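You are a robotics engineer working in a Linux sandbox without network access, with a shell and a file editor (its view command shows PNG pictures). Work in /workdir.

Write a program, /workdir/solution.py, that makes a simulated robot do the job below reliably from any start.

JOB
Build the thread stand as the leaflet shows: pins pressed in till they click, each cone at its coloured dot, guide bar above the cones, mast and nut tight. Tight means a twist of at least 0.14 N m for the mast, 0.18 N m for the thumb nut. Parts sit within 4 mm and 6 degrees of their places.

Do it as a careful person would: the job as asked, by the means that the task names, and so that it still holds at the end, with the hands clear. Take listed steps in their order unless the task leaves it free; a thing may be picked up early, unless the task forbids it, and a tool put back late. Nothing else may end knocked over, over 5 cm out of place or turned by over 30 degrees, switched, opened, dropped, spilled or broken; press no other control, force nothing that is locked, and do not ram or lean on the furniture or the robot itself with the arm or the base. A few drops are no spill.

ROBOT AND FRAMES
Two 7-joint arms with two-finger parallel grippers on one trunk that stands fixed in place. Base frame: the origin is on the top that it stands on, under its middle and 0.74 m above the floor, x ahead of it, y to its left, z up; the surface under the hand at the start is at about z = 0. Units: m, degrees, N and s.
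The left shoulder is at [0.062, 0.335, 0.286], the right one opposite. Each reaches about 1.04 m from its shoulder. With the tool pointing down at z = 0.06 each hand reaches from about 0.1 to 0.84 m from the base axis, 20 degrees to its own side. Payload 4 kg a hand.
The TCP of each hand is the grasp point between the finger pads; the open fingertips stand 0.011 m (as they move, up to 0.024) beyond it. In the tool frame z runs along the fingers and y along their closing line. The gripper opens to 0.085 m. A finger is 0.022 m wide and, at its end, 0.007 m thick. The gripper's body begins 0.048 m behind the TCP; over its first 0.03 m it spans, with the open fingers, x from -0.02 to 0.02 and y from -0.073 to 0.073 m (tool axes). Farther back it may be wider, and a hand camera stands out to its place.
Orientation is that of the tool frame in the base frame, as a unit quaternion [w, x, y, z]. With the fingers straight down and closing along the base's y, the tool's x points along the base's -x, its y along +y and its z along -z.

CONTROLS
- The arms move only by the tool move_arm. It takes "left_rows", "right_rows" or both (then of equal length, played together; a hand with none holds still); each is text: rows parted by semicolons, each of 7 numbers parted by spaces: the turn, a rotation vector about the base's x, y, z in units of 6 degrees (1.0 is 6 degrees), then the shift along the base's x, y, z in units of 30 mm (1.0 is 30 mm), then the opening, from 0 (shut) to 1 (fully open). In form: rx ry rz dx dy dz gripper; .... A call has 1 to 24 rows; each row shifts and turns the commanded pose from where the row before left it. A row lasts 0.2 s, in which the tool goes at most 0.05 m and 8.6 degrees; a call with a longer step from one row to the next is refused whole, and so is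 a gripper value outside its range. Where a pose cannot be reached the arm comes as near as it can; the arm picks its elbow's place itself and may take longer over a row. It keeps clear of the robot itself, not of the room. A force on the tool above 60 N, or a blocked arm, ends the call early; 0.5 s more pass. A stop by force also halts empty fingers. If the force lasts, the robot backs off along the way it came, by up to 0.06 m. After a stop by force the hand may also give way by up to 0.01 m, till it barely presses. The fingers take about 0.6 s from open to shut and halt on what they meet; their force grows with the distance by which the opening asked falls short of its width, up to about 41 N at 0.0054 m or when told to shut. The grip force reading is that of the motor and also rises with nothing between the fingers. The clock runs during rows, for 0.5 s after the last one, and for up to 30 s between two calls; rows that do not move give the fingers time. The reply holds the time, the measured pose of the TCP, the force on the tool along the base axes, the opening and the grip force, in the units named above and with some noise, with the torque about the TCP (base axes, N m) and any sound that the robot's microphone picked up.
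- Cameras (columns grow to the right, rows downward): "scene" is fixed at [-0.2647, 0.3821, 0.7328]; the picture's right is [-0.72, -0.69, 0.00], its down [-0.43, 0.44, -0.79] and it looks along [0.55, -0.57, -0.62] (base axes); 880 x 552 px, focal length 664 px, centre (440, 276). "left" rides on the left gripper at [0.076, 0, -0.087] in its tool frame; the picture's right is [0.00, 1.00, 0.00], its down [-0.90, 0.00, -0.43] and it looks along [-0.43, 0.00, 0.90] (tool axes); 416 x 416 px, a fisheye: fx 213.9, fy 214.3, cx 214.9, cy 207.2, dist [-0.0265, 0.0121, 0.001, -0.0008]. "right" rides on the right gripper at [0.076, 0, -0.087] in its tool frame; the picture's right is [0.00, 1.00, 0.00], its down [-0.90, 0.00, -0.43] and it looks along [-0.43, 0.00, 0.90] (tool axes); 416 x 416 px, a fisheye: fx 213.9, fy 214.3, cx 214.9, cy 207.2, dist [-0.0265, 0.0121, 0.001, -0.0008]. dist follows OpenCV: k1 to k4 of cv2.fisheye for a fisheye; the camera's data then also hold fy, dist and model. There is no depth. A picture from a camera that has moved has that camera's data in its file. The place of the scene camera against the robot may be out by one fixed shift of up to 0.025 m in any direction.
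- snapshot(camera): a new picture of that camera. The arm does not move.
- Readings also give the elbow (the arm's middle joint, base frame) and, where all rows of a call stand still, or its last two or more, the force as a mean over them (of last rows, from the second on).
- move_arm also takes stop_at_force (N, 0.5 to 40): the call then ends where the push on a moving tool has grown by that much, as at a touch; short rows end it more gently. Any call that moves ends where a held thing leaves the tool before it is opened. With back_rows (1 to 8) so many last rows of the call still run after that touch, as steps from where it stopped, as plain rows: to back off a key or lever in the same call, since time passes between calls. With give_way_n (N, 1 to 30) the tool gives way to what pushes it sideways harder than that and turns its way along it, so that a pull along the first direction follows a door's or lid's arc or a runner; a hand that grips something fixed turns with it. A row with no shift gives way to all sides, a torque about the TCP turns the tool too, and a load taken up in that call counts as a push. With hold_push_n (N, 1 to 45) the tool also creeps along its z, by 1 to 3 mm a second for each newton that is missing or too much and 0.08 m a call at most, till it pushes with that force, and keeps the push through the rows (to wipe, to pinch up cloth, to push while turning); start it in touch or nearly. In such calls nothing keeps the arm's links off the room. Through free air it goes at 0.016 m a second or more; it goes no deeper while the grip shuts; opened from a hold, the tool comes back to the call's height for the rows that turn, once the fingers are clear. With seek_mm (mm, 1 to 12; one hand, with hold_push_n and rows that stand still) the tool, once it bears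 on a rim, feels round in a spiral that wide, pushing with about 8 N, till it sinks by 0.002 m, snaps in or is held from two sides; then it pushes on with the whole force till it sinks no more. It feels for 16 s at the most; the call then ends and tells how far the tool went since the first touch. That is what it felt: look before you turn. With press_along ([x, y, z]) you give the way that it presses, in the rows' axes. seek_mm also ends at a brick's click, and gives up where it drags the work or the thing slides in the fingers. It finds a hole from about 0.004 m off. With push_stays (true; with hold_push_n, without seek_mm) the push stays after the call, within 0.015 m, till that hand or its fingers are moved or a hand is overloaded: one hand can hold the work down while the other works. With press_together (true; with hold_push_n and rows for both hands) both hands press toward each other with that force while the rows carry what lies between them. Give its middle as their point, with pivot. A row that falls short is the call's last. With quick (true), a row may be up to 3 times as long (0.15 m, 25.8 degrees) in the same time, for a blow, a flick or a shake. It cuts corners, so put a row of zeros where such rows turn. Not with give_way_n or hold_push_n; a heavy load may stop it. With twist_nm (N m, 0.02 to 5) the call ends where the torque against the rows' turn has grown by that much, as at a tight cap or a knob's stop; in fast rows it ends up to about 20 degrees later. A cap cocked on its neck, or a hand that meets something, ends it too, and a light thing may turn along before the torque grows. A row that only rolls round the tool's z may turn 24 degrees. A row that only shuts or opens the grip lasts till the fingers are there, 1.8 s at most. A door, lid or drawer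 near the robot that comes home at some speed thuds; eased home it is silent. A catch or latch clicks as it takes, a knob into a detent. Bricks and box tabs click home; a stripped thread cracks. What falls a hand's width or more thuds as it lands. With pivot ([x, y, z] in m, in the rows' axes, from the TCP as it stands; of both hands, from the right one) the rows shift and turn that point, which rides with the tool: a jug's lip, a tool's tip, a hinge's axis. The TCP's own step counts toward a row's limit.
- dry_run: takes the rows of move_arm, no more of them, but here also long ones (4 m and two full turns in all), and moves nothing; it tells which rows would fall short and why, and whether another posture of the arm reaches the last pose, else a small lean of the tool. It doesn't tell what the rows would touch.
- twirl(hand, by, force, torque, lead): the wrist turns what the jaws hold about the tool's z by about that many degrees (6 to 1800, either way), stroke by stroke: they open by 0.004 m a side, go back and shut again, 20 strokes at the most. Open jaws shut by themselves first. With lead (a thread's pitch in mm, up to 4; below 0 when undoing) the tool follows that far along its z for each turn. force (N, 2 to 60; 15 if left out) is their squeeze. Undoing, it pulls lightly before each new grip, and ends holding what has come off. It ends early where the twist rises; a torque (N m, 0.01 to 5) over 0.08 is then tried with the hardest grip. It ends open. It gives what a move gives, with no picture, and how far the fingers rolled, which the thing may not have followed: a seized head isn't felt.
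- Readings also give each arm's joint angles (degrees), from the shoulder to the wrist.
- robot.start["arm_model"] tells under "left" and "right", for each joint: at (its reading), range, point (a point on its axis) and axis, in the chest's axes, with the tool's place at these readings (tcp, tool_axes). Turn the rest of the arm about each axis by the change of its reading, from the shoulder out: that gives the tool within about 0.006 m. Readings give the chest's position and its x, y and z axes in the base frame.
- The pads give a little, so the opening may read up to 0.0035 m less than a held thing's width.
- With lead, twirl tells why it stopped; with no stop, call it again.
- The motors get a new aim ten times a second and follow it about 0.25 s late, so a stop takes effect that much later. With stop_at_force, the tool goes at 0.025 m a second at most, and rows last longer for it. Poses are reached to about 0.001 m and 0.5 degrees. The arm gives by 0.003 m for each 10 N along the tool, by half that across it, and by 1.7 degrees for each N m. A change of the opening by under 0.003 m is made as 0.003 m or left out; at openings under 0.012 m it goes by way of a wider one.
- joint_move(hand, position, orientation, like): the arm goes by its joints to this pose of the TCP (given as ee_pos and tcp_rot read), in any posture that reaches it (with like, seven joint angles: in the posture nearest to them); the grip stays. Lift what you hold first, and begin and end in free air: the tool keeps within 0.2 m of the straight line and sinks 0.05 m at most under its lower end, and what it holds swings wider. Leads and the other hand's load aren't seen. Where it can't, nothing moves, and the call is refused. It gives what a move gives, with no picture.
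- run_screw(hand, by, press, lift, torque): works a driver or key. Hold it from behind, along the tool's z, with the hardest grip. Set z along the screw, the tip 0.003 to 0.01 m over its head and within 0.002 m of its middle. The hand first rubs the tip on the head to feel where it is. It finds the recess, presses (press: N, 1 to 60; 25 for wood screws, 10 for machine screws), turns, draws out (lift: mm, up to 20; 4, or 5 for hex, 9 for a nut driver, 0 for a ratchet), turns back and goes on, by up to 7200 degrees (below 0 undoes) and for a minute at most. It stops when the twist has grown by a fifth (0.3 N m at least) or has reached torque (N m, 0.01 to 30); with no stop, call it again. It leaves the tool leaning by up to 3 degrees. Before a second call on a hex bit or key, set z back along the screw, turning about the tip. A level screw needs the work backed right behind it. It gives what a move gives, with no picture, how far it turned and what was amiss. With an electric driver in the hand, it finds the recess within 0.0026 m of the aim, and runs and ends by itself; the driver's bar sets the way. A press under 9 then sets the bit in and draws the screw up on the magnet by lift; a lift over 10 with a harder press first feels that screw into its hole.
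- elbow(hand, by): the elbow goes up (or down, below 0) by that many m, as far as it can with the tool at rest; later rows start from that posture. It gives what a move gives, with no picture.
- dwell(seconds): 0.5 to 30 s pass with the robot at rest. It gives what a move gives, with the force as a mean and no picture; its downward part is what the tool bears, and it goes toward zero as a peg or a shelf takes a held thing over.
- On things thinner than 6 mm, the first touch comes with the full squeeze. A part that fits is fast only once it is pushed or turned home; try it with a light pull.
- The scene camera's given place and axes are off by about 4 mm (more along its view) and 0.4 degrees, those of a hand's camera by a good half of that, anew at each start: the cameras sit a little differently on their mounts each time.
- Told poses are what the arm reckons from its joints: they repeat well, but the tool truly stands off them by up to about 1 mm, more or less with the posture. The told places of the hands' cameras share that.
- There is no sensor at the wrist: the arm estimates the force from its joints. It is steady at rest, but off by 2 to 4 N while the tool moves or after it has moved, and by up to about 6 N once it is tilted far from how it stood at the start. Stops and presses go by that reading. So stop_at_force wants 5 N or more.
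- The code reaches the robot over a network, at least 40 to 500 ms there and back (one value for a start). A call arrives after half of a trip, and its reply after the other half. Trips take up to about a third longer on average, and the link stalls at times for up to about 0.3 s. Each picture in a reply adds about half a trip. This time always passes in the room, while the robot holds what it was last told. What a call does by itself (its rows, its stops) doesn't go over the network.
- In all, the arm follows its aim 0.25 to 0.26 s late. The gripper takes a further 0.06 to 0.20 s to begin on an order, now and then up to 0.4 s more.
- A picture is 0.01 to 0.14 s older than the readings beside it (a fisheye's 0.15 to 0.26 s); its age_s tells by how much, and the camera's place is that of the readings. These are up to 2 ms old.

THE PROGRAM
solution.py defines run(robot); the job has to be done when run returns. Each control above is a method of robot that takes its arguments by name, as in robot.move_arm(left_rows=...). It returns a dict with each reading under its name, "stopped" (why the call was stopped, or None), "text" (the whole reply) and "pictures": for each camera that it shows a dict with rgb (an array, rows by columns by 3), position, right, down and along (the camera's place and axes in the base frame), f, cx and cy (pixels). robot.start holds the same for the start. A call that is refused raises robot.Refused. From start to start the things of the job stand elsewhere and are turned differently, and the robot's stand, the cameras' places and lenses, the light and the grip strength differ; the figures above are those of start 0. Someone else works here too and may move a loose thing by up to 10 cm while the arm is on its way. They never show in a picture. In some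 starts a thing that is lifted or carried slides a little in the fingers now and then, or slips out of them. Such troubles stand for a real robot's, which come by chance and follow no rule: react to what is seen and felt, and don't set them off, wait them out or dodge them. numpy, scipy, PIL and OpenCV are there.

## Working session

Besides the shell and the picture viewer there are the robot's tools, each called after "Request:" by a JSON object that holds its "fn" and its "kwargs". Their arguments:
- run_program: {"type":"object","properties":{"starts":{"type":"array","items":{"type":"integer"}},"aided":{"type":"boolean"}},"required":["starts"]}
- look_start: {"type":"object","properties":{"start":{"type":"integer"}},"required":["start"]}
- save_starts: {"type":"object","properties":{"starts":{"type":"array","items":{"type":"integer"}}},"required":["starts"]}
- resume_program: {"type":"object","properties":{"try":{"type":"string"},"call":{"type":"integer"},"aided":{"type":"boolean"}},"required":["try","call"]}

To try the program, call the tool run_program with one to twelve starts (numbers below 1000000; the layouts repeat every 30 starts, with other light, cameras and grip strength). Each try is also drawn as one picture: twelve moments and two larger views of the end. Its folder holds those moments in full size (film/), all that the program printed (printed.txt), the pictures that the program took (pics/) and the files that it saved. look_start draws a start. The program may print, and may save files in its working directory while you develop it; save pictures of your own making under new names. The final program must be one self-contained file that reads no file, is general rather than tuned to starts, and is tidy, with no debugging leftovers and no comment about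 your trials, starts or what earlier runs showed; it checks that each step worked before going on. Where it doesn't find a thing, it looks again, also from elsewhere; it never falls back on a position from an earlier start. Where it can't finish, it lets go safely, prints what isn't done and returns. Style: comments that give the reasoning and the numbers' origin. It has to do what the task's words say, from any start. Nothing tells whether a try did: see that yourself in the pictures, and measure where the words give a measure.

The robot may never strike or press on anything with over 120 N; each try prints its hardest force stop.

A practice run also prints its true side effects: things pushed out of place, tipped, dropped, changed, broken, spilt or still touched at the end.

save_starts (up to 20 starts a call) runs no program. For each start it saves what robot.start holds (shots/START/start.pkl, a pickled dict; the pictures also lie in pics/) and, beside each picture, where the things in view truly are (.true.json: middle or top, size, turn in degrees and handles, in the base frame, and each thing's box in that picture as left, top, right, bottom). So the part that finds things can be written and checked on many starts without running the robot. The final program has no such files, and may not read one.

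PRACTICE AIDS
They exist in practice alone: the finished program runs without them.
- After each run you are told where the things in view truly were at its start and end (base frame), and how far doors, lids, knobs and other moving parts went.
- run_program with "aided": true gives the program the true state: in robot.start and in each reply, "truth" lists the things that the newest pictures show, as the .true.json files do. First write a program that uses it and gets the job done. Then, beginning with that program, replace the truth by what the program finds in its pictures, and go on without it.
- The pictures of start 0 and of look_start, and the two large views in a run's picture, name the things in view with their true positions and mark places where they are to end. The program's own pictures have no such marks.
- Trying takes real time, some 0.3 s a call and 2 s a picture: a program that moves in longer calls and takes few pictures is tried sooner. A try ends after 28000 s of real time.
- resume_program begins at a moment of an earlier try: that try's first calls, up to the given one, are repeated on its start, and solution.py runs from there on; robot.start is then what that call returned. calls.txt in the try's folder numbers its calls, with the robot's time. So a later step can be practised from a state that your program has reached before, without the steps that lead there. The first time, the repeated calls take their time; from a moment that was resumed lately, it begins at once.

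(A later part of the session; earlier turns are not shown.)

```bash
cd /workdir && cat src/d2_find.py src/e_arm.py
```

```text
# ---------------------------------------------------------------- finding the parts

MAP_STEP = 0.002
MAP = table_grid((-0.08, -0.8), (0.66, 0.54), MAP_STEP)      # all of the table that the hands reach


class TableMap:
    """The colours of several views, laid onto levels above the table.

    A thing is sharp on the level of its own height, and a smear on the others.
    """

    def __init__(self, views):
        self.views, self.levels = views, {}

    def blend(self, image_of, height, treat=lambda layer: layer):
        """The mean of the views' images on that level, each treated there; the near views count most."""
        if height not in self.levels:
            points = MAP + height * UP
            self.levels[height] = [
                (view.project(points).astype(np.float32),
                 np.float32(view.shows(points) / norm(points - view.place) ** 6 / (10 if view.camera.poor else 1)))
                for view in self.views]
        level = self.levels[height]
        total = sum(treat(sample(image_of(view), pixels)) * weight for view, (pixels, weight) in zip(self.views, level))
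        return total / (sum(weight for _, weight in level) + 1)

    def mean(self, names, height):
        return self.blend(lambda view: sum(view.colours[name] for name in names), height)

    def steel_tops(self, radius, height, holder):
        """Up to 1 where all near views have a grey disc at that height, above a wooden holder.

        Upright steel mirrors the table, so only its level top shows. It has to stand out on all
        sides, which edges and lines do not.
        """
        around = shape(lambda x, y: abs(np.hypot(x, y) - 1.6 * radius - 0.0032) < 0.0013, 1.6 * radius + 0.005)

        def contrast(tint):
            disc = ring_share(tint, 0, 0.6 * radius)
            return np.clip((disc - cv2.dilate(disc, around)) / 0.06, 0, 1)

        def greyness(tint):
            return np.log(np.clip(ring_share(tint, 0, 0.6 * radius) / 0.1, 0.1, 1))
        return (self.blend(lambda view: view.tint, height, contrast)
                * np.exp(self.blend(lambda view: view.tint, height, greyness))
                * ring_share(self.mean(('wood', 'yellow'), holder), radius + 0.004, radius + 0.014))


def shape(inside, size):
    offsets = np.arange(-round(size / MAP_STEP), round(size / MAP_STEP) + 1) * MAP_STEP
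    return inside(offsets[:, None], offsets[None, :]).astype(np.uint8)


def share(image, inside, size):
    """The image's mean over the shape inside(x, y) around each place."""
    kernel = shape(inside, size).astype(np.float32)
    return cv2.filter2D(image, -1, kernel / kernel.sum(), borderType=cv2.BORDER_REPLICATE)


def ring_share(image, inner, outer):
    return share(image, lambda x, y: (np.hypot(x, y) >= inner) & (np.hypot(x, y) <= outer), outer)


def turned_share(yaw):
    """The function share for shapes that are given in axes turned by yaw."""
    cos, sin = np.cos(np.radians(yaw)), np.sin(np.radians(yaw))
    return lambda image, inside, size: share(image, lambda x, y: inside(x * cos + y * sin, y * cos - x * sin), size)


def best_turned(rate, yaws):
    """The score, place and yaw where the map rate(turned_share(yaw)) is highest."""
    best = (-np.inf, None, None)
    for yaw in yaws:
        scores = rate(turned_share(yaw))
        if scores.max() > best[0]:
            best = (scores.max(), MAP.reshape(-1, 3)[scores.argmax()].copy(), yaw)
    return best


def find_oblong(image, half, rim):
    """Score, middle and yaw of an oblong of that colour, with a rim that is not."""
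    def within(grow):
        return lambda u, v: (abs(u) <= half[0] + grow) & (abs(v) <= half[1] + grow)

    def beside(u, v):
        return within(rim)(u, v) & (abs(v) > half[1] + 0.004)

    def beyond(u, v):
        return (abs(v) <= half[1]) & (abs(u) > half[0] + 0.002) & (abs(u) <= half[0] + rim)

    def rate(share_of):
        size = np.hypot(half[0] + rim, half[1] + rim)
        return share_of(image, within(-0.002), size) * (
            1 - share_of(image, beside, size)) * (1 - 0.5 * share_of(image, beyond, size))
    rough = best_turned(rate, np.arange(0, 180, 4.0))[2]
    return best_turned(rate, rough + np.arange(-2.5, 2.6, 0.5))


def find_base(views):
    """The base, with its dots on the side that DOT_SIDE names; None if it is not in the views."""
    score, middle, yaw = find_oblong(TableMap(views).mean(('purple', 'blue'), BASE_TOP), BASE_HALF, 0.016)
    dbg('base', score, middle, yaw)  # dev
    if score < 0.45:
        return None

    def dot_score(base):
        dots = [base.at(along, DOT_SIDE, BASE_TOP) for along in SOCKETS]
        return sum(fit_level([view], lambda _: dot_edges(view, dot), dot, 0.005)[2] for view in views for dot in dots)
    return max((Base(middle, wrap(yaw + half_turn)) for half_turn in (0, 180)), key=dot_score)


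def read_dots(views, base):
    """The colour of each socket's dot: the order of the four colours that fits the close views best."""
    tints = []
    for along in SOCKETS:
        centre = base.at(along, DOT_SIDE, BASE_TOP)
        points = circle_edges(0.002, centre)[:, :, 0].reshape(-1, 3)
        logs = np.median([np.log((sample(view.rgb, view.project(points)).mean(0) + 1) / view.camera.wood)
                          for view in views if view.shows(points).all()], 0)
        tints.append(logs[::2] - logs[1])
    return min(itertools.permutations(CONE_COLOURS), key=lambda order: sum(
        norm(tint - COLOURS[name][1:]) ** 2 for tint, name in zip(tints, order)))


def find_leaflet(table):
    """Middle and yaw of the leaflet's lower edge: paper beyond it, wood before it and at its ends.

    The purple view from above, in its lower right corner, tells it from mats and other tables.
    """
    paper = 1 - table.mean(('wood', 'yellow'), 0.0)
    white, purple = table.mean(('white', 'grey'), 0.0), table.mean(('purple', 'blue'), 0.0)

    def rate(share_of):
        def band(image, near, far, right, left):
            return share_of(image, lambda u, v: (u > near) & (u < far) & (v > right) & (v < left), 0.25)
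        half = LEAFLET_HALF
        ends = band(paper, 0, 0.016, half + 0.004, half + 0.03) + band(paper, 0, 0.016, -half - 0.03, -half - 0.004)
        return (band(paper, 0.002, 0.02, -half, half) * (1 - band(paper, -0.016, -0.002, -half, half)) * (1 - ends / 4)
                * np.minimum(1, 2 * band(white, 0.002, 0.04, 0, half))
                * np.minimum(1, 4 * band(purple, 0.01, 0.06, -0.19, -0.03)))
    score, middle, yaw = best_turned(rate, np.arange(-20, 21, 2.0))
    dbg('leaflet', score, middle, yaw)  # dev
    return (middle, yaw) if score > 0.3 else None


def peaks(scores, count, least, apart=0.025):
    """Up to count places with a score of at least least, no nearer to each other than apart."""
    scores, found = scores.copy(), []
    while len(found) < count and scores.max() >= least:
        found.append(MAP.reshape(-1, 3)[scores.argmax()].copy())
        dbg('   peak', float(scores.max()), found[-1][:2])  # dev
        scores[norm(MAP - found[-1]) < apart] = 0
    dbg('   next', float(scores.max()), MAP.reshape(-1, 3)[scores.argmax()][:2])  # dev
    return found


def score_at(scores, place):
    return scores[norm(MAP - place) < 0.004].max(initial=0)


def clear_of(solids, margin=0.008):
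    """Where on the map none of the solids is near the table."""
    clear = np.ones(MAP.shape[:2], np.float32)
    for solid in solids:
        clear[solid.distance(MAP + 0.006 * UP) < margin] = 0
    return clear


def find_mast(table, trust):
    """Many things make a grey disc in one view: the best spots are tried against the mast's outline."""
    tops = table.steel_tops(MAST.width / 2, MAST_FOOT + MAST.rims[0][1], MAST_FOOT) * trust
    best = (0.15, [])
    for place in peaks(tops, 12, 0.2):
        mast = Part(MAST, place + MAST_FOOT * UP)
        top = mast.at(UP * MAST.rims[0][1])
        views = sorted((view for view in table.views if view.shows(top[None])[0]),
                       key=lambda view: norm(view.place - top) * (1.5 if view.camera.poor else 1))[:4]
        if len(views) > 1:
            shift, _, outline = fit_level(views, lambda view: part_edges(view, mast), top, 0.008, 0, mast.solids())
            ring = circle_edges(0.008, top + shift)[:, :, 0]
            grey = np.mean([np.clip(sample(view.tint, view.project(ring)).mean() / 0.1, 0, 1) for view in views])
            score = outline * grey * score_at(tops, place)
            dbg('   mast', score, outline, grey, place)  # dev
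            if score > best[0]:
                best = (score, [mast.carried(shift)])
    return best[1]


def find_pins(table, trust, count):
    """The pins that stand in their block: the best row of four holes is found, then the pins in it."""
    tops = table.steel_tops(PIN.width / 2, PIN_FOOT + PIN.height, BLOCK_TOP) * trust
    holes = (np.arange(4) - 1.5) * PIN_SPACING
    near = np.sqrt(cv2.dilate(tops * (tops > 0.15), np.ones((3, 3), np.uint8)))
    _, middle, yaw = best_turned(lambda share_of: share_of(
        near, lambda u, v: np.hypot(abs(u[..., None] - holes).min(-1), v) < 0.0015, 0.08), np.arange(0, 180, 2.0))
    row = np.min([norm(MAP - middle - hole * turn('z', yaw)[:, 0]) for hole in holes], 0) < 0.006
    dbg('pin row', middle, yaw)  # dev
    return [Part(PIN, place + PIN_FOOT * UP) for place in peaks(tops * row, count, 0.15)]


def find_standing(table, wanted, trust, blocks):
    """The loose parts that stand upright.

    wanted counts them by kind and colour; trust is a map of how likely a place is to hold a part.
    """
    parts, trust = [], trust.copy()

    def take(found):
        parts.extend(found)
        trust[:] *= clear_of([solid for part in found for solid in part.solids()])

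    def take_best(kind, scores, least, colour=''):
        dbg(kind.name, colour)  # dev
        take([Part(kind, place, colour=colour) for place in peaks(scores * trust, wanted[kind, colour], least)])

    black = table.mean(('black',), 0.01)
    if wanted[BAR, '']:
        score, middle, yaw = find_oblong(black * (trust > 0), BAR_HALF, 0.014)
        dbg('bar', score, middle, yaw)  # dev
        take([Part(BAR, middle, turn('z', yaw))] if score > 0.4 else [])
    top = table.mean(('white', 'grey'), CONE.height)
    top = ring_share(top, 0.006, 0.011) * (1 - ring_share(top, 0.017, 0.022))
    for colour in CONE_COLOURS:
        take_best(CONE, top * np.minimum(1, 3 * ring_share(table.mean((colour,), 0.025), 0, 0.019)), 0.15, colour)
    white = table.mean(('white', 'grey'), SEAT.height)
    take_best(SEAT, ring_share(white, 0.012, 0.021) * (1 - ring_share(white, 0.029, 0.036))
              * (1 - ring_share(white, 0, 0.006)), 0.2)
    take_best(CAP, ring_share(black, 0, 0.012) * (1 - ring_share(black, 0.021, 0.027)) ** 3, 0.3)
    brass = table.mean(('yellow',), 0.01)
    take_best(NUT, ring_share(brass, 0.004, 0.011) * (1 - ring_share(brass, 0.019, 0.025)) ** 3
              * ring_share(1 - table.mean(('white',), 0.0), 0.019, 0.03), 0.3)
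    if wanted[MAST, '']:
        take(find_mast(table, trust))
    if wanted[PIN, '']:
        # A pin needs more evidence off its block, and much more beyond the 10 cm that someone may move that.
        near = 1 - 0.4 * clear_of(blocks, 0.0) - 0.5 * clear_of(blocks, 0.1) if blocks else 1
        take(find_pins(table, trust * near, wanted[PIN, '']))
    return parts


def likeness(table, part):
    """A map of how much each place looks like this part, however it may lie on the table or the base."""
    radius, half = max(piece[0] for piece in part.kind.body), part.kind.height / 2
    size = np.hypot(radius, half)

    def line(paint, yaw):
        """High where a line stands out on both sides, which an edge does not."""
        def strip(low, high):
            return turned_share(yaw)(paint, lambda u, v: (abs(u) < half - 0.008) & (v > low) & (v < high), half + 0.01)
        return strip(-0.003, 0.003) - np.maximum(strip(radius + 0.002, radius + 0.008),
                                                 strip(-radius - 0.008, -radius - 0.002))

    def blob(paint):
        return ring_share(paint, 0, 0.7 * radius) * (1 - ring_share(paint, size + 0.004, size + 0.01)) ** 2
    paints = [table.blend(lambda view: view.paint(part), floor + min(radius, half + 0.003)) for floor in (0, BASE_TOP)]
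    if part.kind in STEEL:
        return np.max([line(paint, yaw) for paint in paints for yaw in range(0, 180, 6)], 0)
    return np.max([blob(paint) for paint in paints], 0)
# ---------------------------------------------------------------- one arm

ROW_SHIFT, ROW_TURN = 0.03, 6.0      # the units of move_arm's rows
MOST_ROWS = 24
PARKED = np.array([0, -10, 0, 55, 0, 80, 0.0])   # whole forearm and hand above 0.7 m


class Arm:
    """Keeps one arm's readings and its commanded pose, from which move_arm's rows count."""

    def __init__(self, robot, name):
        self.robot, self.name = robot, name
        self.camera = Camera()
        self.heard = False    # whether a click has sounded since this was last cleared
        self.held = None      # the part in the fingers, in the tool's frame
        self.source = None    # where it stood, and the column in which it was picked up
        self.read(robot.start if name + '_ee_pos' in robot.start else robot.dwell(seconds=0.5))
        self.opening = min(self.width, FULL_OPENING)
        self.aim_here()
        self.ceiling = self.tcp[2]      # the top of the column that it works in

    def read(self, reply):
        w, x, y, z = reply[self.name + '_tcp_rot']
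        self.tool = Rotation.from_quat([x, y, z, w]).as_matrix()
        self.tcp = np.array(reply[self.name + '_ee_pos'], float)
        self.joints = np.array(reply[self.name + '_joint angles'], float)
        self.force = np.array(reply[self.name + '_wrist_force'], float)
        self.width = reply[self.name + '_width']
        self.stopped, self.text = reply.get('stopped') or '', reply.get('text', '')

    def aim_here(self):
        self.aim, self.aim_tool = self.tcp.copy(), self.tool.copy()

    def call(self, control, **arguments):
        self.read(getattr(self.robot, control)(**arguments))
        self.heard |= bool(re.search(r'heard:.*(snap|click)', self.text))
        if self.stopped:
            self.aim_here()
        slipped, load = 'left the tool' in self.stopped, self.held and self.load
        if slipped:
            # The closing fingers may catch the part again by its top: their width then tells.
            self.read(self.robot.dwell(seconds=1.5))
        if self.held and self.width < 0.003:
            self.held = None
            raise Trouble('the part slipped out of the fingers', load)
        if self.held and slipped:
            raise Trouble('the part slipped in the fingers')

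    def row(self, shift=(0, 0, 0), rotation=(0, 0, 0)):
        numbers = [*np.divide(rotation, ROW_TURN), *np.divide(shift, ROW_SHIFT),
                   self.opening / FULL_OPENING]
        return ' '.join(f'{number:.5f}' for number in numbers)

    def rows_to(self, tcp, tool, step):
        rotation = Rotation.from_matrix(tool @ self.aim_tool.T).as_rotvec(degrees=True)
        count = int(max(1, np.ceil(norm(tcp - self.aim) / step), np.ceil(norm(rotation) / 8)))
        return [self.row((tcp - self.aim) / count, rotation / count)] * count

    def play(self, rows, **options):
        self.call('move_arm', **{self.name + '_rows': ';'.join(rows)}, **options)

    def glide(self, tcp, tool=None, step=0.04, **options):
        """Moves in a straight line. False where a touch ended the move early."""
        tcp = np.array(tcp, float)
        tool = self.aim_tool if tool is None else tool
        rows = self.rows_to(tcp, tool, step)
        for first in range(0, len(rows), MOST_ROWS):
            self.play(rows[first:first + MOST_ROWS], **options)
            if self.stopped:
                return False
        self.aim, self.aim_tool = tcp, tool
        return True

    def go(self, tcp, tool=None, step=0.04):
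        """A straight move through free air that has to arrive."""
        force = self.force
        for _ in range(3):
            if not self.glide(tcp, tool, step):
                raise Trouble(f'the {self.name} arm was stopped: {self.stopped}')
            if norm(self.tcp - tcp) < 0.003:
                return
            if norm(self.force) > max(norm(force), 10):
                break
            # After a press the commanded pose lies deeper than the hand: start again from here.
            tool = self.aim_tool
            self.aim_here()
        raise Trouble(f'the {self.name} arm does not reach {np.round(tcp, 3)}')

    def feel_down(self, depth, step=0.0025):
        """Goes down by depth, or till it touches something. True where it touched.

        The force reading wanders by up to 4 N, so 6 N count as a touch; as it can also jump, a touch
        has to come twice. A stop is 0.25 s late: at 2.5 mm a row that adds 3 mm of give, or 10 N.
        """
        floor = self.aim[2] - depth
        return not any(self.glide([*self.aim[:2], floor], step=step, stop_at_force=6) for _ in range(2))

    def reach_down(self, depth):
        """Takes the open fingers down round a part. They may find its support up to 3 mm higher than thought."""
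        floor = self.aim[2] - depth
        if self.feel_down(depth, step=0.004):
            if self.tcp[2] > floor + 0.003:
                raise Trouble('the fingers met something on their way down')
            self.go(self.aim + 0.001 * UP)

    def press(self, travel):
        """Pushes down in steps of 2 mm, or 7 N, till it clicks, has gone that far or pushes with 45 N."""
        floor = self.tcp[2] - travel
        for _ in range(16):
            if self.heard or self.tcp[2] < floor or norm(self.force) > 45:
                break
            self.glide(self.aim - 0.002 * UP)
            dbg('press', self.tcp[2], self.force, self.heard)  # dev

    def withdraw(self, step=0.04):
        """Goes back up the column that it is in."""
        if self.aim[2] < self.ceiling - 0.001:
            self.go([*self.aim[:2], self.ceiling], step=step)

    @property
    def parked(self):
        return np.abs(self.joints - PARKED)[:6].max() < 5

    @property
    def load(self):
        return self.held.carried(self.tcp, self.tool)

    def can_go(self, tcp, tool=None):
        rows = self.rows_to(np.array(tcp), self.aim_tool if tool is None else tool, 0.04)
        return 'fall short' not in self.robot.dry_run(**{self.name + '_rows': ';'.join(rows)})['text']

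    def set_opening(self, opening):
        self.opening = float(np.clip(opening, 0, FULL_OPENING))
        self.play([self.row()])

    def swing(self, joints, tcp=None, tool=None, splits=2):
        """Goes by the joints to that posture; a swing that is refused is made in two halves."""
        if tcp is None:
            tcp, tool = forward(self.name, joints)[2:]
        x, y, z, w = Rotation.from_matrix(tool).as_quat()
        try:
            self.call('joint_move', hand=self.name, position=tcp.tolist(),
                      orientation=[w, x, y, z], like=np.round(joints, 1).tolist())
        except self.robot.Refused as refusal:
            if not splits:
                raise Trouble(f'the {self.name} arm cannot swing there: {refusal}') from None
            self.swing((self.joints + joints) / 2, splits=splits - 1)
            self.swing(joints, tcp, tool, splits - 1)
        if self.stopped:
            raise Trouble(f'the {self.name} arm was stopped: {self.stopped}')
        self.aim, self.aim_tool = tcp.copy(), tool

    def look(self):
        """A picture at rest: it is up to 0.26 s old, so the arm first stands still for longer."""
        self.call('dwell', seconds=0.5)
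        picture = self.robot.snapshot(camera=self.name)['pictures'][self.name]
        _v = View(self.camera, picture, self.tcp, self.tool, self.width); _v.k = len(_pics) - 1; return _v  # dev
        return View(self.camera, picture, self.tcp, self.tool, self.width)
```

```bash
cd /workdir && cat src/f_plan.py src/g_place.py
```

```text
# ---------------------------------------------------------------- planning

YAWS = np.arange(0, 360, 6.0)
SWIVELS = np.array([0, -15, 15, -30, 30, -50, 50.0])
TRAVEL_HEIGHT = 0.22      # fingertips and loads travel above the finished stand's 0.194 m
FINGER_ROOM = 0.005       # between each open finger and its part; more would meet the mast
FINGER_ROOMS = ((FINGER_ROOM, 0), (0.0025, 80))      # with their costs: less will do in a tight place
LOOK_HEIGHT = 0.06        # from this far above its pin, a held cone no longer hides the pin's top
PIN_SLIDE = 0.008         # a pin may slide this far in the fingers while it is pressed
TABLE = box([0.3, 0, -0.5], (2, 2, 0.5))


@dataclass
class Room:
    """Obstacles: those whose place is known, and those that are placed on the safe side."""
    firm: list
    vague: list


@dataclass
class Grip:
    """A way to pick a part up."""
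    held: Part           # the part in the tool's frame
    lean: float          # of the tool
    yaws: np.ndarray     # that the tool may have
    width: float
    opening: float
    cost: float

    @property
    def open_hand(self):
        return hand_balls(self.opening, self.width)


def in_hand(part, width, lean, tilt, point, depth):
    """A tilted part in the frame of a leaning tool.

    The part's given point lies on the pads' middle line, depth above the fingertips' lower corners.
    """
    to_tips = (depth - FINGER_HALF_WIDTH * abs(np.sin(np.radians(lean)))) / np.cos(np.radians(lean))
    frame = tool_frame(0, lean - tilt).T
    return Part(part.kind, (fingertip(width) - to_tips) * UP - frame @ point, frame, part.colour)


def upright_lean(held):
    """The tool's lean at which the part that it holds is upright."""
    return np.degrees(np.arctan2(held.frame[0, 2], -held.frame[2, 2]))


def lowest_tip(width, tool):
    """The height of the fingertips' lower corners above the TCP."""
    return fingertip(width) * tool[2, 2] - FINGER_HALF_WIDTH * abs(tool[2, 0])


def headroom(held, tool):
    """How far the hand rises from its grip till the fingertips are above the part."""
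    return held.carried(0, tool).span[1] - lowest_tip(held.kind.width, tool) + 0.004


def standing_grips(part, leans):
    """The best first. The bar may also be held off its middle, where that is hemmed in."""
    kind = part.kind
    offsets = (0, 0.026, -0.026, 0.06, -0.06, 0.09, -0.09) if kind is BAR else (0,)
    yaws = part.yaw + np.array([0, 180]) if kind is BAR else YAWS
    for (room, cost), offset, (rank, lean) in itertools.product(FINGER_ROOMS, offsets, enumerate(leans)):
        held = in_hand(part, kind.width, lean, 0, [offset, 0, kind.mid], kind.mid - kind.low)
        yield Grip(held, lean, yaws, kind.width, kind.width + 2 * room,
                   cost + rank * (16 if kind in STEEL else 6) + 800 * abs(offset))


def fallen_grips(part):
    """Across the axis, with the tool leaning along it; the camera may be on either side."""
    for (room, cost), (rank, hold), lean, side in itertools.product(
            FINGER_ROOMS, enumerate(part.kind.holds), range(-40, 61, 10), (1, -1)):
        width = 2 * next(radius for radius, _, high in part.kind.body if hold <= high)
        # The fingertips stop 2 mm above what it lies on, or 1 mm for the thin pin.
        depth = np.clip(part.at(hold * UP)[2] - part.span[0] - 0.002, 0.003, 0.014)
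        held = in_hand(part, width, lean, side * part.tilt, hold * UP, depth)
        yaws = YAWS if part.tilt > 170 else np.array([part.yaw + 90 - 90 * side])
        balls = hand_balls(width)
        if clearance(balls[:, :3], balls[:, 3], held.solids()) > -0.0035:      # only the pads meet the part
            yield Grip(held, lean, yaws, width, width + 2 * room, cost + 10 * rank + 0.3 * abs(lean))


def fitting_grips(part):
    """The grips with which the part can go straight to its place."""
    if part.kind in STEEL and part.fallen:
        return [grip for grip in fallen_grips(part) if -52 < upright_lean(grip.held) < 82]
    # The steel parts are too thin to be stood up on the table first. The others are, if they lie or are perched.
    if part.kind not in STEEL and (part.fallen or part.foot[2] > 0.001):
        return []
    return list(standing_grips(part, part.kind.leans))


def crowding(gap, least, enough):
    """A cost that is 0 for a gap that is enough, 100 for the least one, and infinite below that."""
    return np.where(gap < least, np.inf, 100 * np.clip((enough - gap) / (enough - least), 0, 1) ** 2)


def hand_cost(balls, tcps, tools, room):
    centres, radii = placed(balls, tcps, tools), balls[:, 3]
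    behind_fingers = balls[:, 2] < -0.03
    return (crowding(clearance(centres, radii, room.firm), 0.0, 0.02)
            + crowding(clearance(centres, radii, room.vague), -0.01, 0.02)
            + crowding((centres[..., 2] - radii)[..., behind_fingers].min(-1), 0.004, 0.014))


def link_gap(hand, joints, balls, room):
    """How far the links stay from the room, and the hand from its own upper arm."""
    elbow, _, tcp, tool = forward(hand, joints)
    upper = (elbow - shoulder(hand))[..., None, :]
    balls = balls[balls[:, 3] > 0.015]
    offsets = placed(balls, tcp, tool) - shoulder(hand)
    along = np.clip((offsets * upper).sum(-1, keepdims=True) / UPPER_ARM ** 2, 0.2, 1)
    own = (norm(offsets - along * upper) - balls[:, 3] - 0.045).min(-1)
    return np.minimum(own, clearance(*link_balls(hand, joints), [TABLE, *room.firm, *room.vague]))


@dataclass
class Column:
    """A posture in which an arm goes straight down from the top to its work, and up again."""
    hand: str
    top: np.ndarray
    tool: np.ndarray
    joints: np.ndarray
    cost: float


def columns(hand, tcps, tools, rises, balls, room, extra_cost=0.0):
    """All workable columns over these poses of the TCP; rises are the least and the wanted height."""
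    least, wanted = rises[0], max(rises)
    heights = np.union1d(np.linspace(0, least, 2 + int(least / 0.025)),
                         np.linspace(least, wanted, 2 + int((wanted - least) / 0.04)))
    path = tcps[:, None] + heights[:, None] * UP
    cost = hand_cost(balls, path, tools[:, None], room)
    extra_cost = np.broadcast_to(extra_cost, len(tcps))
    workable = np.flatnonzero(cost[:, heights <= least].max(1) + extra_cost < np.inf)
    pose, swivel, flip = (grid.ravel() for grid in np.meshgrid(workable, SWIVELS, [0, 1]))
    joints = inverse(hand, path[pose], tools[pose, None], swivel[:, None], flip[:, None])
    # A jump between neighbouring heights is a joint that would have to pass its end or a singularity.
    jump = np.abs(np.diff(joints, axis=1, prepend=joints[:, :1])).max(-1) > 25
    cost = (cost[pose] + crowding(joint_margin(joints), 3, 20) + crowding(np.abs(joints[..., 5]), 8, 25)
            + np.where(jump, np.inf, 0))
    kept = np.flatnonzero(cost[:, heights <= least].max(1) < np.inf)
    if len(kept):
        cost[kept] += crowding(link_gap(hand, joints[kept], balls, room), 0.0, 0.05)
    # A column costs as much as its worst height, and more the lower it ends.
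    cost = np.maximum.accumulate(cost, 1) + np.where(heights < least, np.inf, 500 * (wanted - heights))
    top = cost.argmin(1)
    cost = cost.min(1) + extra_cost[pose] + 0.8 * abs(swivel) + 15 * flip
    return [Column(hand, path[pose[i], top[i]], tools[pose[i]], joints[i, top[i]], cost[i])
            for i in np.flatnonzero(cost < np.inf)]


def view_columns(hand, place, yaw, room, extra_cost=0.0):
    """Poses that have the camera at this place, with the tool upright and at about this yaw."""
    turned = np.arange(-90, 91, 15)
    tools = tool_frame(yaw + turned)
    return columns(hand, place - tools @ CAMERA_IN_TOOL, tools, (0, 0), hand_balls(FULL_OPENING), room,
                   extra_cost + 0.6 * abs(turned))


def pick_columns(hand, part, grip, room):
    tools = tool_frame(grip.yaws, grip.lean)
    rises = (0.09, TRAVEL_HEIGHT - part.span[0])
    return columns(hand, part.foot - tools @ grip.held.foot, tools, rises, grip.open_hand, room)


def place_columns(hand, target, held, room):
    """The fingers open only at the bottom; on the way up they close again, to pass the mast."""
    kind = target.kind
    tools = tool_frame(target.yaw + (np.array([0, 180]) if kind is BAR else YAWS), upright_lean(held))
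    tcps = target.foot - tools @ held.foot - (PIN_SLIDE if kind is PIN else 0) * UP
    opened = tcps[:, None] + np.linspace(0, headroom(held, tools[0]), 3)[:, None] * UP
    open_hand = hand_balls(kind.width + 2 * FINGER_ROOM, kind.width)
    opening_cost = 0.5 * hand_cost(open_hand, opened, tools[:, None], room).max(1)
    rises = (kind.entry + LOOK_HEIGHT - kind.home, TRAVEL_HEIGHT - kind.home)
    return columns(hand, tcps, tools, rises, hand_balls(kind.width), room, opening_cost)


def rest_columns(hand, grip, lean, spots, room):
    """Columns that set the held part on the table at one of the spots, with the tool at this lean."""
    tools = np.repeat(tool_frame(YAWS[::3], lean), len(spots), 0)
    height = -min(grip.held.carried(0, tools[0]).span[0], lowest_tip(grip.width, tools[0]))
    tcps = (np.resize(spots, (len(tools), 3)) - tools @ grip.held.middle) * LEVEL + height * UP
    load = grip.held.balls()
    hemmed_in = crowding(clearance(placed(load, tcps, tools), load[:, 3], room.firm + room.vague), 0.01, 0.06)
    return columns(hand, tcps, tools, (0.09, TRAVEL_HEIGHT), grip.open_hand, room, hemmed_in)


def twirl_columns(hand, target, grip, stroke, room):
    """Upright columns from which the open hand can roll by stroke degrees; clockwise is positive."""
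    kind, sense = target.kind, int(np.sign(stroke))
    tools = tool_frame(YAWS)
    tcps = target.foot - tools @ grip.held.foot
    around = hand_cost(hand_balls(kind.width + 0.012, kind.width), tcps, tools, room)
    swept = np.max([np.roll(around, sense * turned) for turned in range(int(abs(stroke) / YAWS[1]) + 3)], 0)
    found = columns(hand, tcps, tools, (0.05, TRAVEL_HEIGHT - kind.home - kind.low), grip.open_hand, room, swept)
    # Tightening turns the last joint toward its end on the arm's own side: it starts well short of that.
    return [column for column in found if -135 < sense * SIDE[hand] * column.joints[6] < max(-60, 130 - abs(stroke))]


def swing_cost(start, end):
    """The joints move together at about 20 degrees a second: 2 for each second."""
    return 0.1 * np.abs(start - end).max(-1)


def route(hand, start, goal, balls, room):
    """Postures by which the arm swings to the goal with these balls, the hand and its load, kept clear."""
    def gaps(joints):
        """The least gaps, in all of these postures, to the firm things and to the vague ones."""
        centres = placed(balls, *forward(hand, joints)[2:])
        firm = np.minimum(clearance(centres, balls[:, 3], [TABLE, *room.firm]), link_gap(hand, joints, balls, room))
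        return np.array([firm.min(), clearance(centres, balls[:, 3], room.vague).min()])

    def clear(first, last):
        return all(gaps(np.linspace(first, last, 3 + int(np.abs(first - last).max() / 4))) > needed)

    def way_to(via, direct, *others):
        near = sorted(others, key=lambda way: swing_cost(way[-1], via) + 5 * len(way))[:2]
        return next((way for way in [direct, *near] if clear(way[-1], via)), None)

    # 25 mm covers the error of the arm's model; an end that is tighter than that has to be accepted.
    needed = np.minimum([0.025, 0.01], gaps(np.array([start, goal])) - [0.004, 0.01])
    if clear(start, goal):
        return [goal]
    # Clear swings spread from both ends, ever wider and partly toward the parked posture, till they meet.
    random, trees = np.random.default_rng(0), ([[start]], [[goal]])
    for spread in np.linspace(6, 40, 500):
        via = random.dirichlet([1, 1, 0.4]) @ [start, goal, PARKED] + random.normal(0, spread, 7)
        via = np.clip(via, JOINT_LOW + 8, JOINT_HIGH - 8)
        if all(gaps(via[None]) > needed):
            ways = [way_to(via, *tree) for tree in trees]
            if all(ways):
                return [*ways[0][1:], via, *ways[1][::-1]]
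            for tree, way in zip(trees, ways):
                tree += [[*way, via]] if way else []
    raise NoWay(f'the {hand} arm finds no clear way')
# ---------------------------------------------------------------- the workplace

# Where each camera looks from (x, y, and the tool's yaw), 0.4 m above the table. The far views
# have the steel parts against the wood; the near ones see both sides of the post and the pedestals.
VIEWPOINTS = {'right': ((0.2, -0.55, 105), (0.42, -0.5, 150), (0.46, -0.24, 180), (0.16, -0.14, 0)),
              'left': ((0.16, 0.14, 0), (0.46, 0.0, 180), (0.46, 0.24, 180), (0.28, 0.38, -120))}
VIEW_HEIGHT = 0.4
LEFT_WALL = box([0, 0.62, 1], (2, 0.1, 1))
FAR_WALL = box([0.79, 0, 1], (0.1, 2, 1))      # on the safe side, till the leaflet shows where it is


class Workplace:
    """What is known about the table, and how the arms get about above it and look at it."""

    def __init__(self, robot):
        self.arms = {hand: Arm(robot, hand) for hand in ('right', 'left')}
        self.base = self.leaflet = self.wood = None
        self.steps, self.done = [], []       # done: the steps whose parts are on the base
        self.loose, self.holders = [], []
        self.doubts = []                     # places where a close look did not bear the survey out
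        self.first_survey = None             # its views, and a map of where it had no part of the kit
        self.step = self.lost = None         # the step in hand, and its part where it went missing
        self.surveys = self.attempt = 0
        self.random = np.random.default_rng(0)

    # ------------------------------------------------------------ the room

    def wanted(self):
        return Counter((step.kind, step.colour) for step in self.steps if step not in self.done)

    def missing(self):
        parts = self.loose + [arm.held for arm in self.arms.values() if arm.held]
        return self.wanted() - Counter((part.kind, part.colour) for part in parts)

    def cover(self):
        """How high something unseen may stand on the table: a cone, or a part that is not accounted for."""
        kinds = [CONE, *(kind for kind, _ in self.missing())] if self.steps else [MAST]
        return max(kind.height for kind in kinds) + 0.012

    def stand(self, but_at=None):
        """The solids of the parts that are on the base, except those at one place."""
        return [solid for step in self.done if step.along != but_at for solid in step.part(self.base).solids()]

    def room(self, hand, picking=None, placing=None):
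        """What this hand has to avoid while the other is parked, apart from what it works on."""
        firm = trunk_solids() + arm_solids('left' if hand == 'right' else 'right', PARKED)
        # An arm that reaches round the post to the other side may find no way back.
        vague = [LEFT_WALL, box([-0.53, -0.6 * SIDE[hand], 0], (0.5, 0.5, 0.4))]
        if not (picking or placing):
            vague.append(box([0.3, 0, 0], (2, 2, self.cover())))
            if self.step and self.attempt:      # a part that was lost may be on its place
                firm += self.step.part(self.base).solids()
        if self.leaflet is None:
            return Room(firm, vague + [FAR_WALL])
        sheet, beyond = furniture(self.leaflet)
        firm += [sheet, *self.holders] + [solid for part in self.loose if part is not picking
                                          for solid in part.solids()]
        firm += self.stand(placing.along) if placing else self.stand() + self.base.solids()
        return Room(firm, vague + beyond)

    def open_spots(self, room):
        """Places on the bare wood before the robot with the most room round them, rather near the base."""
        gap = clearance(MAP[..., None, :] + 0.02 * UP, np.zeros(1), room.firm + room.vague)
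        bare = ring_share(self.wood, 0, 0.06) ** 4 * (MAP[..., 0] > 0.12)
        return peaks(gap * bare / (1 + norm(MAP - self.base.middle)), 6, 0.01, 0.08)

    # ------------------------------------------------------------ moving about

    def swing_to(self, arm, joints, tcp=None, tool=None):
        balls = hand_balls(arm.width)
        if arm.held:
            balls = np.concatenate([balls, arm.held.balls()])
        for via in route(arm.name, arm.joints, joints, balls, self.room(arm.name))[:-1]:
            arm.swing(via)
        arm.swing(joints, tcp, tool)

    def park(self, arm):
        if not arm.parked:
            self.swing_to(arm, np.append(PARKED[:6], np.clip(arm.joints[6], -160, 160)))

    def enter(self, column, opening=None):
        """Parks the other arm and brings this one to the column's top."""
        for hand, arm in self.arms.items():
            if hand != column.hand:
                self.park(arm)
        arm = self.arms[column.hand]
        if opening is not None and abs(opening - arm.opening) > 0.002:
            arm.set_opening(opening)
        arm.ceiling = 0.0
        self.swing_to(arm, column.joints, column.top, column.tool)
        arm.ceiling = column.top[2]
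        return arm

    def entry_cost(self, column):
        """After a failure some chance is mixed in, so that the same posture is not tried for ever."""
        arm = self.arms[column.hand]
        return (column.cost + swing_cost(arm.joints, column.joints) + 15 * arm.parked + 60 * arm.camera.poor
                + 30 * min(self.attempt, 3) * self.random.random())

    def nearest(self, found):
        """The best of these columns, counting the way to it."""
        if not found:
            raise Trouble('no arm has room for that')
        return min(found, key=self.entry_cost)

    # ------------------------------------------------------------ looking

    def look_from(self, found):
        """A view from the best of these columns; none if there is no way to it."""
        try:
            return [self.enter(self.nearest(found), FULL_OPENING).look()] if found else []
        except NoWay:
            return []

    def look_around(self):
        """Views of the whole table, from other places each time."""
        offset = (0.03 if self.surveys else 0) * turn('z', 137.5 * self.surveys)[:, 0]
        self.surveys += 1
        views = []
        for hand, arm in self.arms.items():
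            arm.robot.tag = 'survey'  # dev
            own = [view for x, y, yaw in VIEWPOINTS[hand] for view in
                   self.look_from(view_columns(hand, offset + [x, y, VIEW_HEIGHT], yaw, self.room(hand)))]
            if arm.camera.wood is None:
                arm.camera.learn_wood(own)
            views += own
        return views

    def look_closely(self, part):
        """Three views from all round the part, each as low as there is room for."""
        floor, views = max(self.cover(), part.span[1] if part.foot[2] > 0.02 else 0), []
        for yaw in 360 * self.random.random() + np.array([0, 120, 240]):
            self.arms['left'].robot.tag = 'close ' + part.kind.name  # dev
            place = part.middle * LEVEL - 0.09 * turn('z', yaw)[:, 0] + floor * UP
            views += self.look_from([column for hand in HANDS for height in (0.125, 0.19, 0.28) for column in
                                     view_columns(hand, place + height * UP, yaw, self.room(hand), 600 * height)])
        return views

    def roll_views(self, arm):
        """Two stations above the base, at each of which the camera rolls round the shut fingers.

        Nothing tall stands on the base's middle line yet, and the camera passes above the mast.
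        """
        spots = [self.base.at(along) for along in np.linspace(-0.12, 0.12, 9)]
        spot = min(spots, key=lambda spot: abs(norm((spot - shoulder(arm.name))[:2]) - 0.42)
                   + 0.3 * norm(spot - self.base.middle))
        outward = spot - shoulder(arm.name)
        yaws = np.degrees(np.arctan2(outward[1], outward[0])) + np.array([50, 137, 223, 310])
        room = Room(self.room(arm.name).firm, [LEFT_WALL])
        stations = []
        for height in (0.27, 0.14):
            tcp = spot + height * UP
            ends = [columns(arm.name, tcp[None], tool_frame([yaw]), (0, 0), hand_balls(0), room) for yaw in yaws]
            poses = [min(found, key=lambda column: column.cost) for found in ends if found]
            poses.sort(key=lambda column: column.joints[6] * -np.sign(arm.joints[6]))
            arm.robot.tag = f'cal{height}'  # dev
            stations.append([])
            for column in poses:
                if not stations[0]:
                    self.enter(column, 0)
                else:
                    arm.go(tcp)
                    arm.swing(column.joints, tcp, column.tool)
                stations[-1].append(arm.look())
        arm.withdraw()
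        return stations

    # ------------------------------------------------------------ taking stock

    def get_bearings(self):
        """Finds the base, calibrates both cameras on it, reads which colour goes where, and finds the parts."""
        views = self.look_around()
        _quiet[0] = True  # dev
        base = find_base(views)
        if base is None:
            raise Trouble('the base is not in view')
        self.base, close = base, []
        for arm in reversed(self.arms.values()):
            stations = self.roll_views(arm)
            close += itertools.chain(*stations)
            own = [[view] for view in views if view.camera is arm.camera]
            self.base = calibrate(arm.camera, stations + own, self.base)
        colours = dict(zip(SOCKETS, read_dots(close, self.base)))
        dbg('dots', colours)  # dev
        # The leaflet's order. The inner places come first, while the hand still has room for them.
        self.steps = [Step(MAST), *(Step(kind, along, colours[along] if kind is CONE else '')
                                    for kind in (PIN, SEAT, CONE, CAP) for along in sorted(SOCKETS, key=abs)),
                      Step(BAR), Step(NUT)]
        self.first_survey = None
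        self.take_stock(views)
        _quiet[0] = False  # dev

    def resurvey(self):
        views = self.look_around()
        _quiet[0] = True  # dev
        found = find_base(views)
        if found:
            # The search by colour is only good to a few mm, and may take one end for the other.
            turned = wrap(found.yaw - self.base.yaw, 180)
            if norm(found.middle - self.base.middle) + 0.002 * abs(turned) > 0.006:
                self.base = Base(found.middle, self.base.yaw + turned)
        self.track_base(views, 0.006)
        self.take_stock(views)
        _quiet[0] = False  # dev

    def track_base(self, views, span=0.004, solids=()):
        """Follows the base, which shifts a little as parts go on, and which someone may move."""
        base, score = fit_base(views, self.base, span, [step.part(self.base) for step in self.done], solids)
        dbg('base fit', score, (base.middle - self.base.middle)[:2] * 1000, base.yaw - self.base.yaw)  # dev
        # In its place it scores 0.22 to 0.55, beside it about 0.2. A retry has just had a survey.
        if score < (0.15 if self.attempt else 0.2):
            raise Trouble('the base is not where it was')
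        self.base = base

    def take_stock(self, views):
        """Finds the leaflet and all parts that are still loose."""
        table = TableMap(views)
        self.leaflet = self.leaflet or find_leaflet(table)
        if self.leaflet is None:
            raise Trouble('the leaflet is not in view')
        self.wood = table.mean(('wood', 'yellow', 'purple'), 0.0)
        trust = clear_of([*trunk_solids(), under_leaflet(self.leaflet)])
        for place in self.doubts:
            trust[norm(MAP - place * LEVEL) < 0.015] *= 0.7
        known = self.loose
        found = find_standing(table, self.wanted(), trust * clear_of(self.base.solids()),
                              [solid for solid in self.holders if not solid.round])
        # A part at a new place may have fallen there: only a close look tells how it lies.
        self.loose = [part for part in found if not self.first_survey or part.kind in (BAR, PIN) or any(
            old.kind is part.kind and not old.fallen and norm(old.foot - part.foot) < 0.008 for old in known)]
        self.holders += holders([part for part in self.loose if part.foot[2] > 0
                                 and all(holder.distance(part.foot) > 0.004 for holder in self.holders)])
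        # Upright steel hardly shows from afar, and it may stay upright where it lands.
        for part in (self.lost, *known, *found):
            if part and part.kind in STEEL and self.missing()[part.kind, ''] and (part.kind is MAST or part is self.lost):
                self.inspect(part)
        for kind, colour in self.missing():
            if kind is not BAR:
                self.search(table, trust, Part(kind, np.zeros(3), colour=colour))
        self.first_survey = self.first_survey or (views, clear_of(
            [solid for part in self.loose for solid in part.solids()], 0.03))
        dbg('loose', [(p.kind.name, p.colour, p.middle[:2].round(4).tolist(), round(p.tilt)) for p in self.loose])  # dev

    def leads(self, table, part):
        """A map of how well each place is worth a close look for this part."""
        scores, on_wood = likeness(table, part), ring_share(self.wood, 0.04, 0.07)
        if not self.first_survey:
            return scores * on_wood
        # What looked like it from the start is something else; and it has probably not gone far.
        views, bare = self.first_survey
        before = cv2.dilate(likeness(TableMap(views), part), shape(lambda x, y: np.hypot(x, y) <= 0.016, 0.016))
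        near = np.exp(-(norm(MAP - self.lost.middle * LEVEL) / 0.25) ** 2) if self.lost else 1
        return (scores - before * bare) * (0.4 + 0.6 * on_wood) * (0.5 + 0.5 * near)

    def search(self, table, trust, part):
        """Inspects the likeliest places, one after the other, till no such part is missing."""
        key = part.kind, part.colour
        scores = self.leads(table, part) * trust
        for _ in range(self.missing()[key] + 2):
            scores *= clear_of([solid for other in self.loose for solid in other.solids()], 0.002)
            for place in peaks(scores, min(1, self.missing()[key]), 0.06):
                scores[norm(MAP - place) < 0.015 + part.kind.height / 4] = 0
                self.inspect(part.resting(place, 0, 0))

    def inspect(self, part):
        """Looks closely at where a part may be. If it is there, it joins the loose ones as it lies."""
        views = self.look_closely(part.resting(part.middle, 0, 0))
        if len(views) < 2:
            return
        others = self.loose + [step.part(self.base) for step in self.steps if step in self.done or step is self.step]
        score, seen = fit_pose(views, part, others)
        if norm((seen.middle - part.middle)[:2]) > 0.012:      # the search may have caught only one end of it
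            score, seen = fit_pose(views, seen, others)
        dbg('note inspect', part.kind.name, score, seen.middle, round(seen.tilt), round(seen.yaw))  # dev
        # The true pose scores 0.35 to 0.75, a place without the part about 0.15.
        if score > 0.27 and all(norm(seen.middle - other.middle) > 0.012 for other in others):
            self.loose.append(seen)
```

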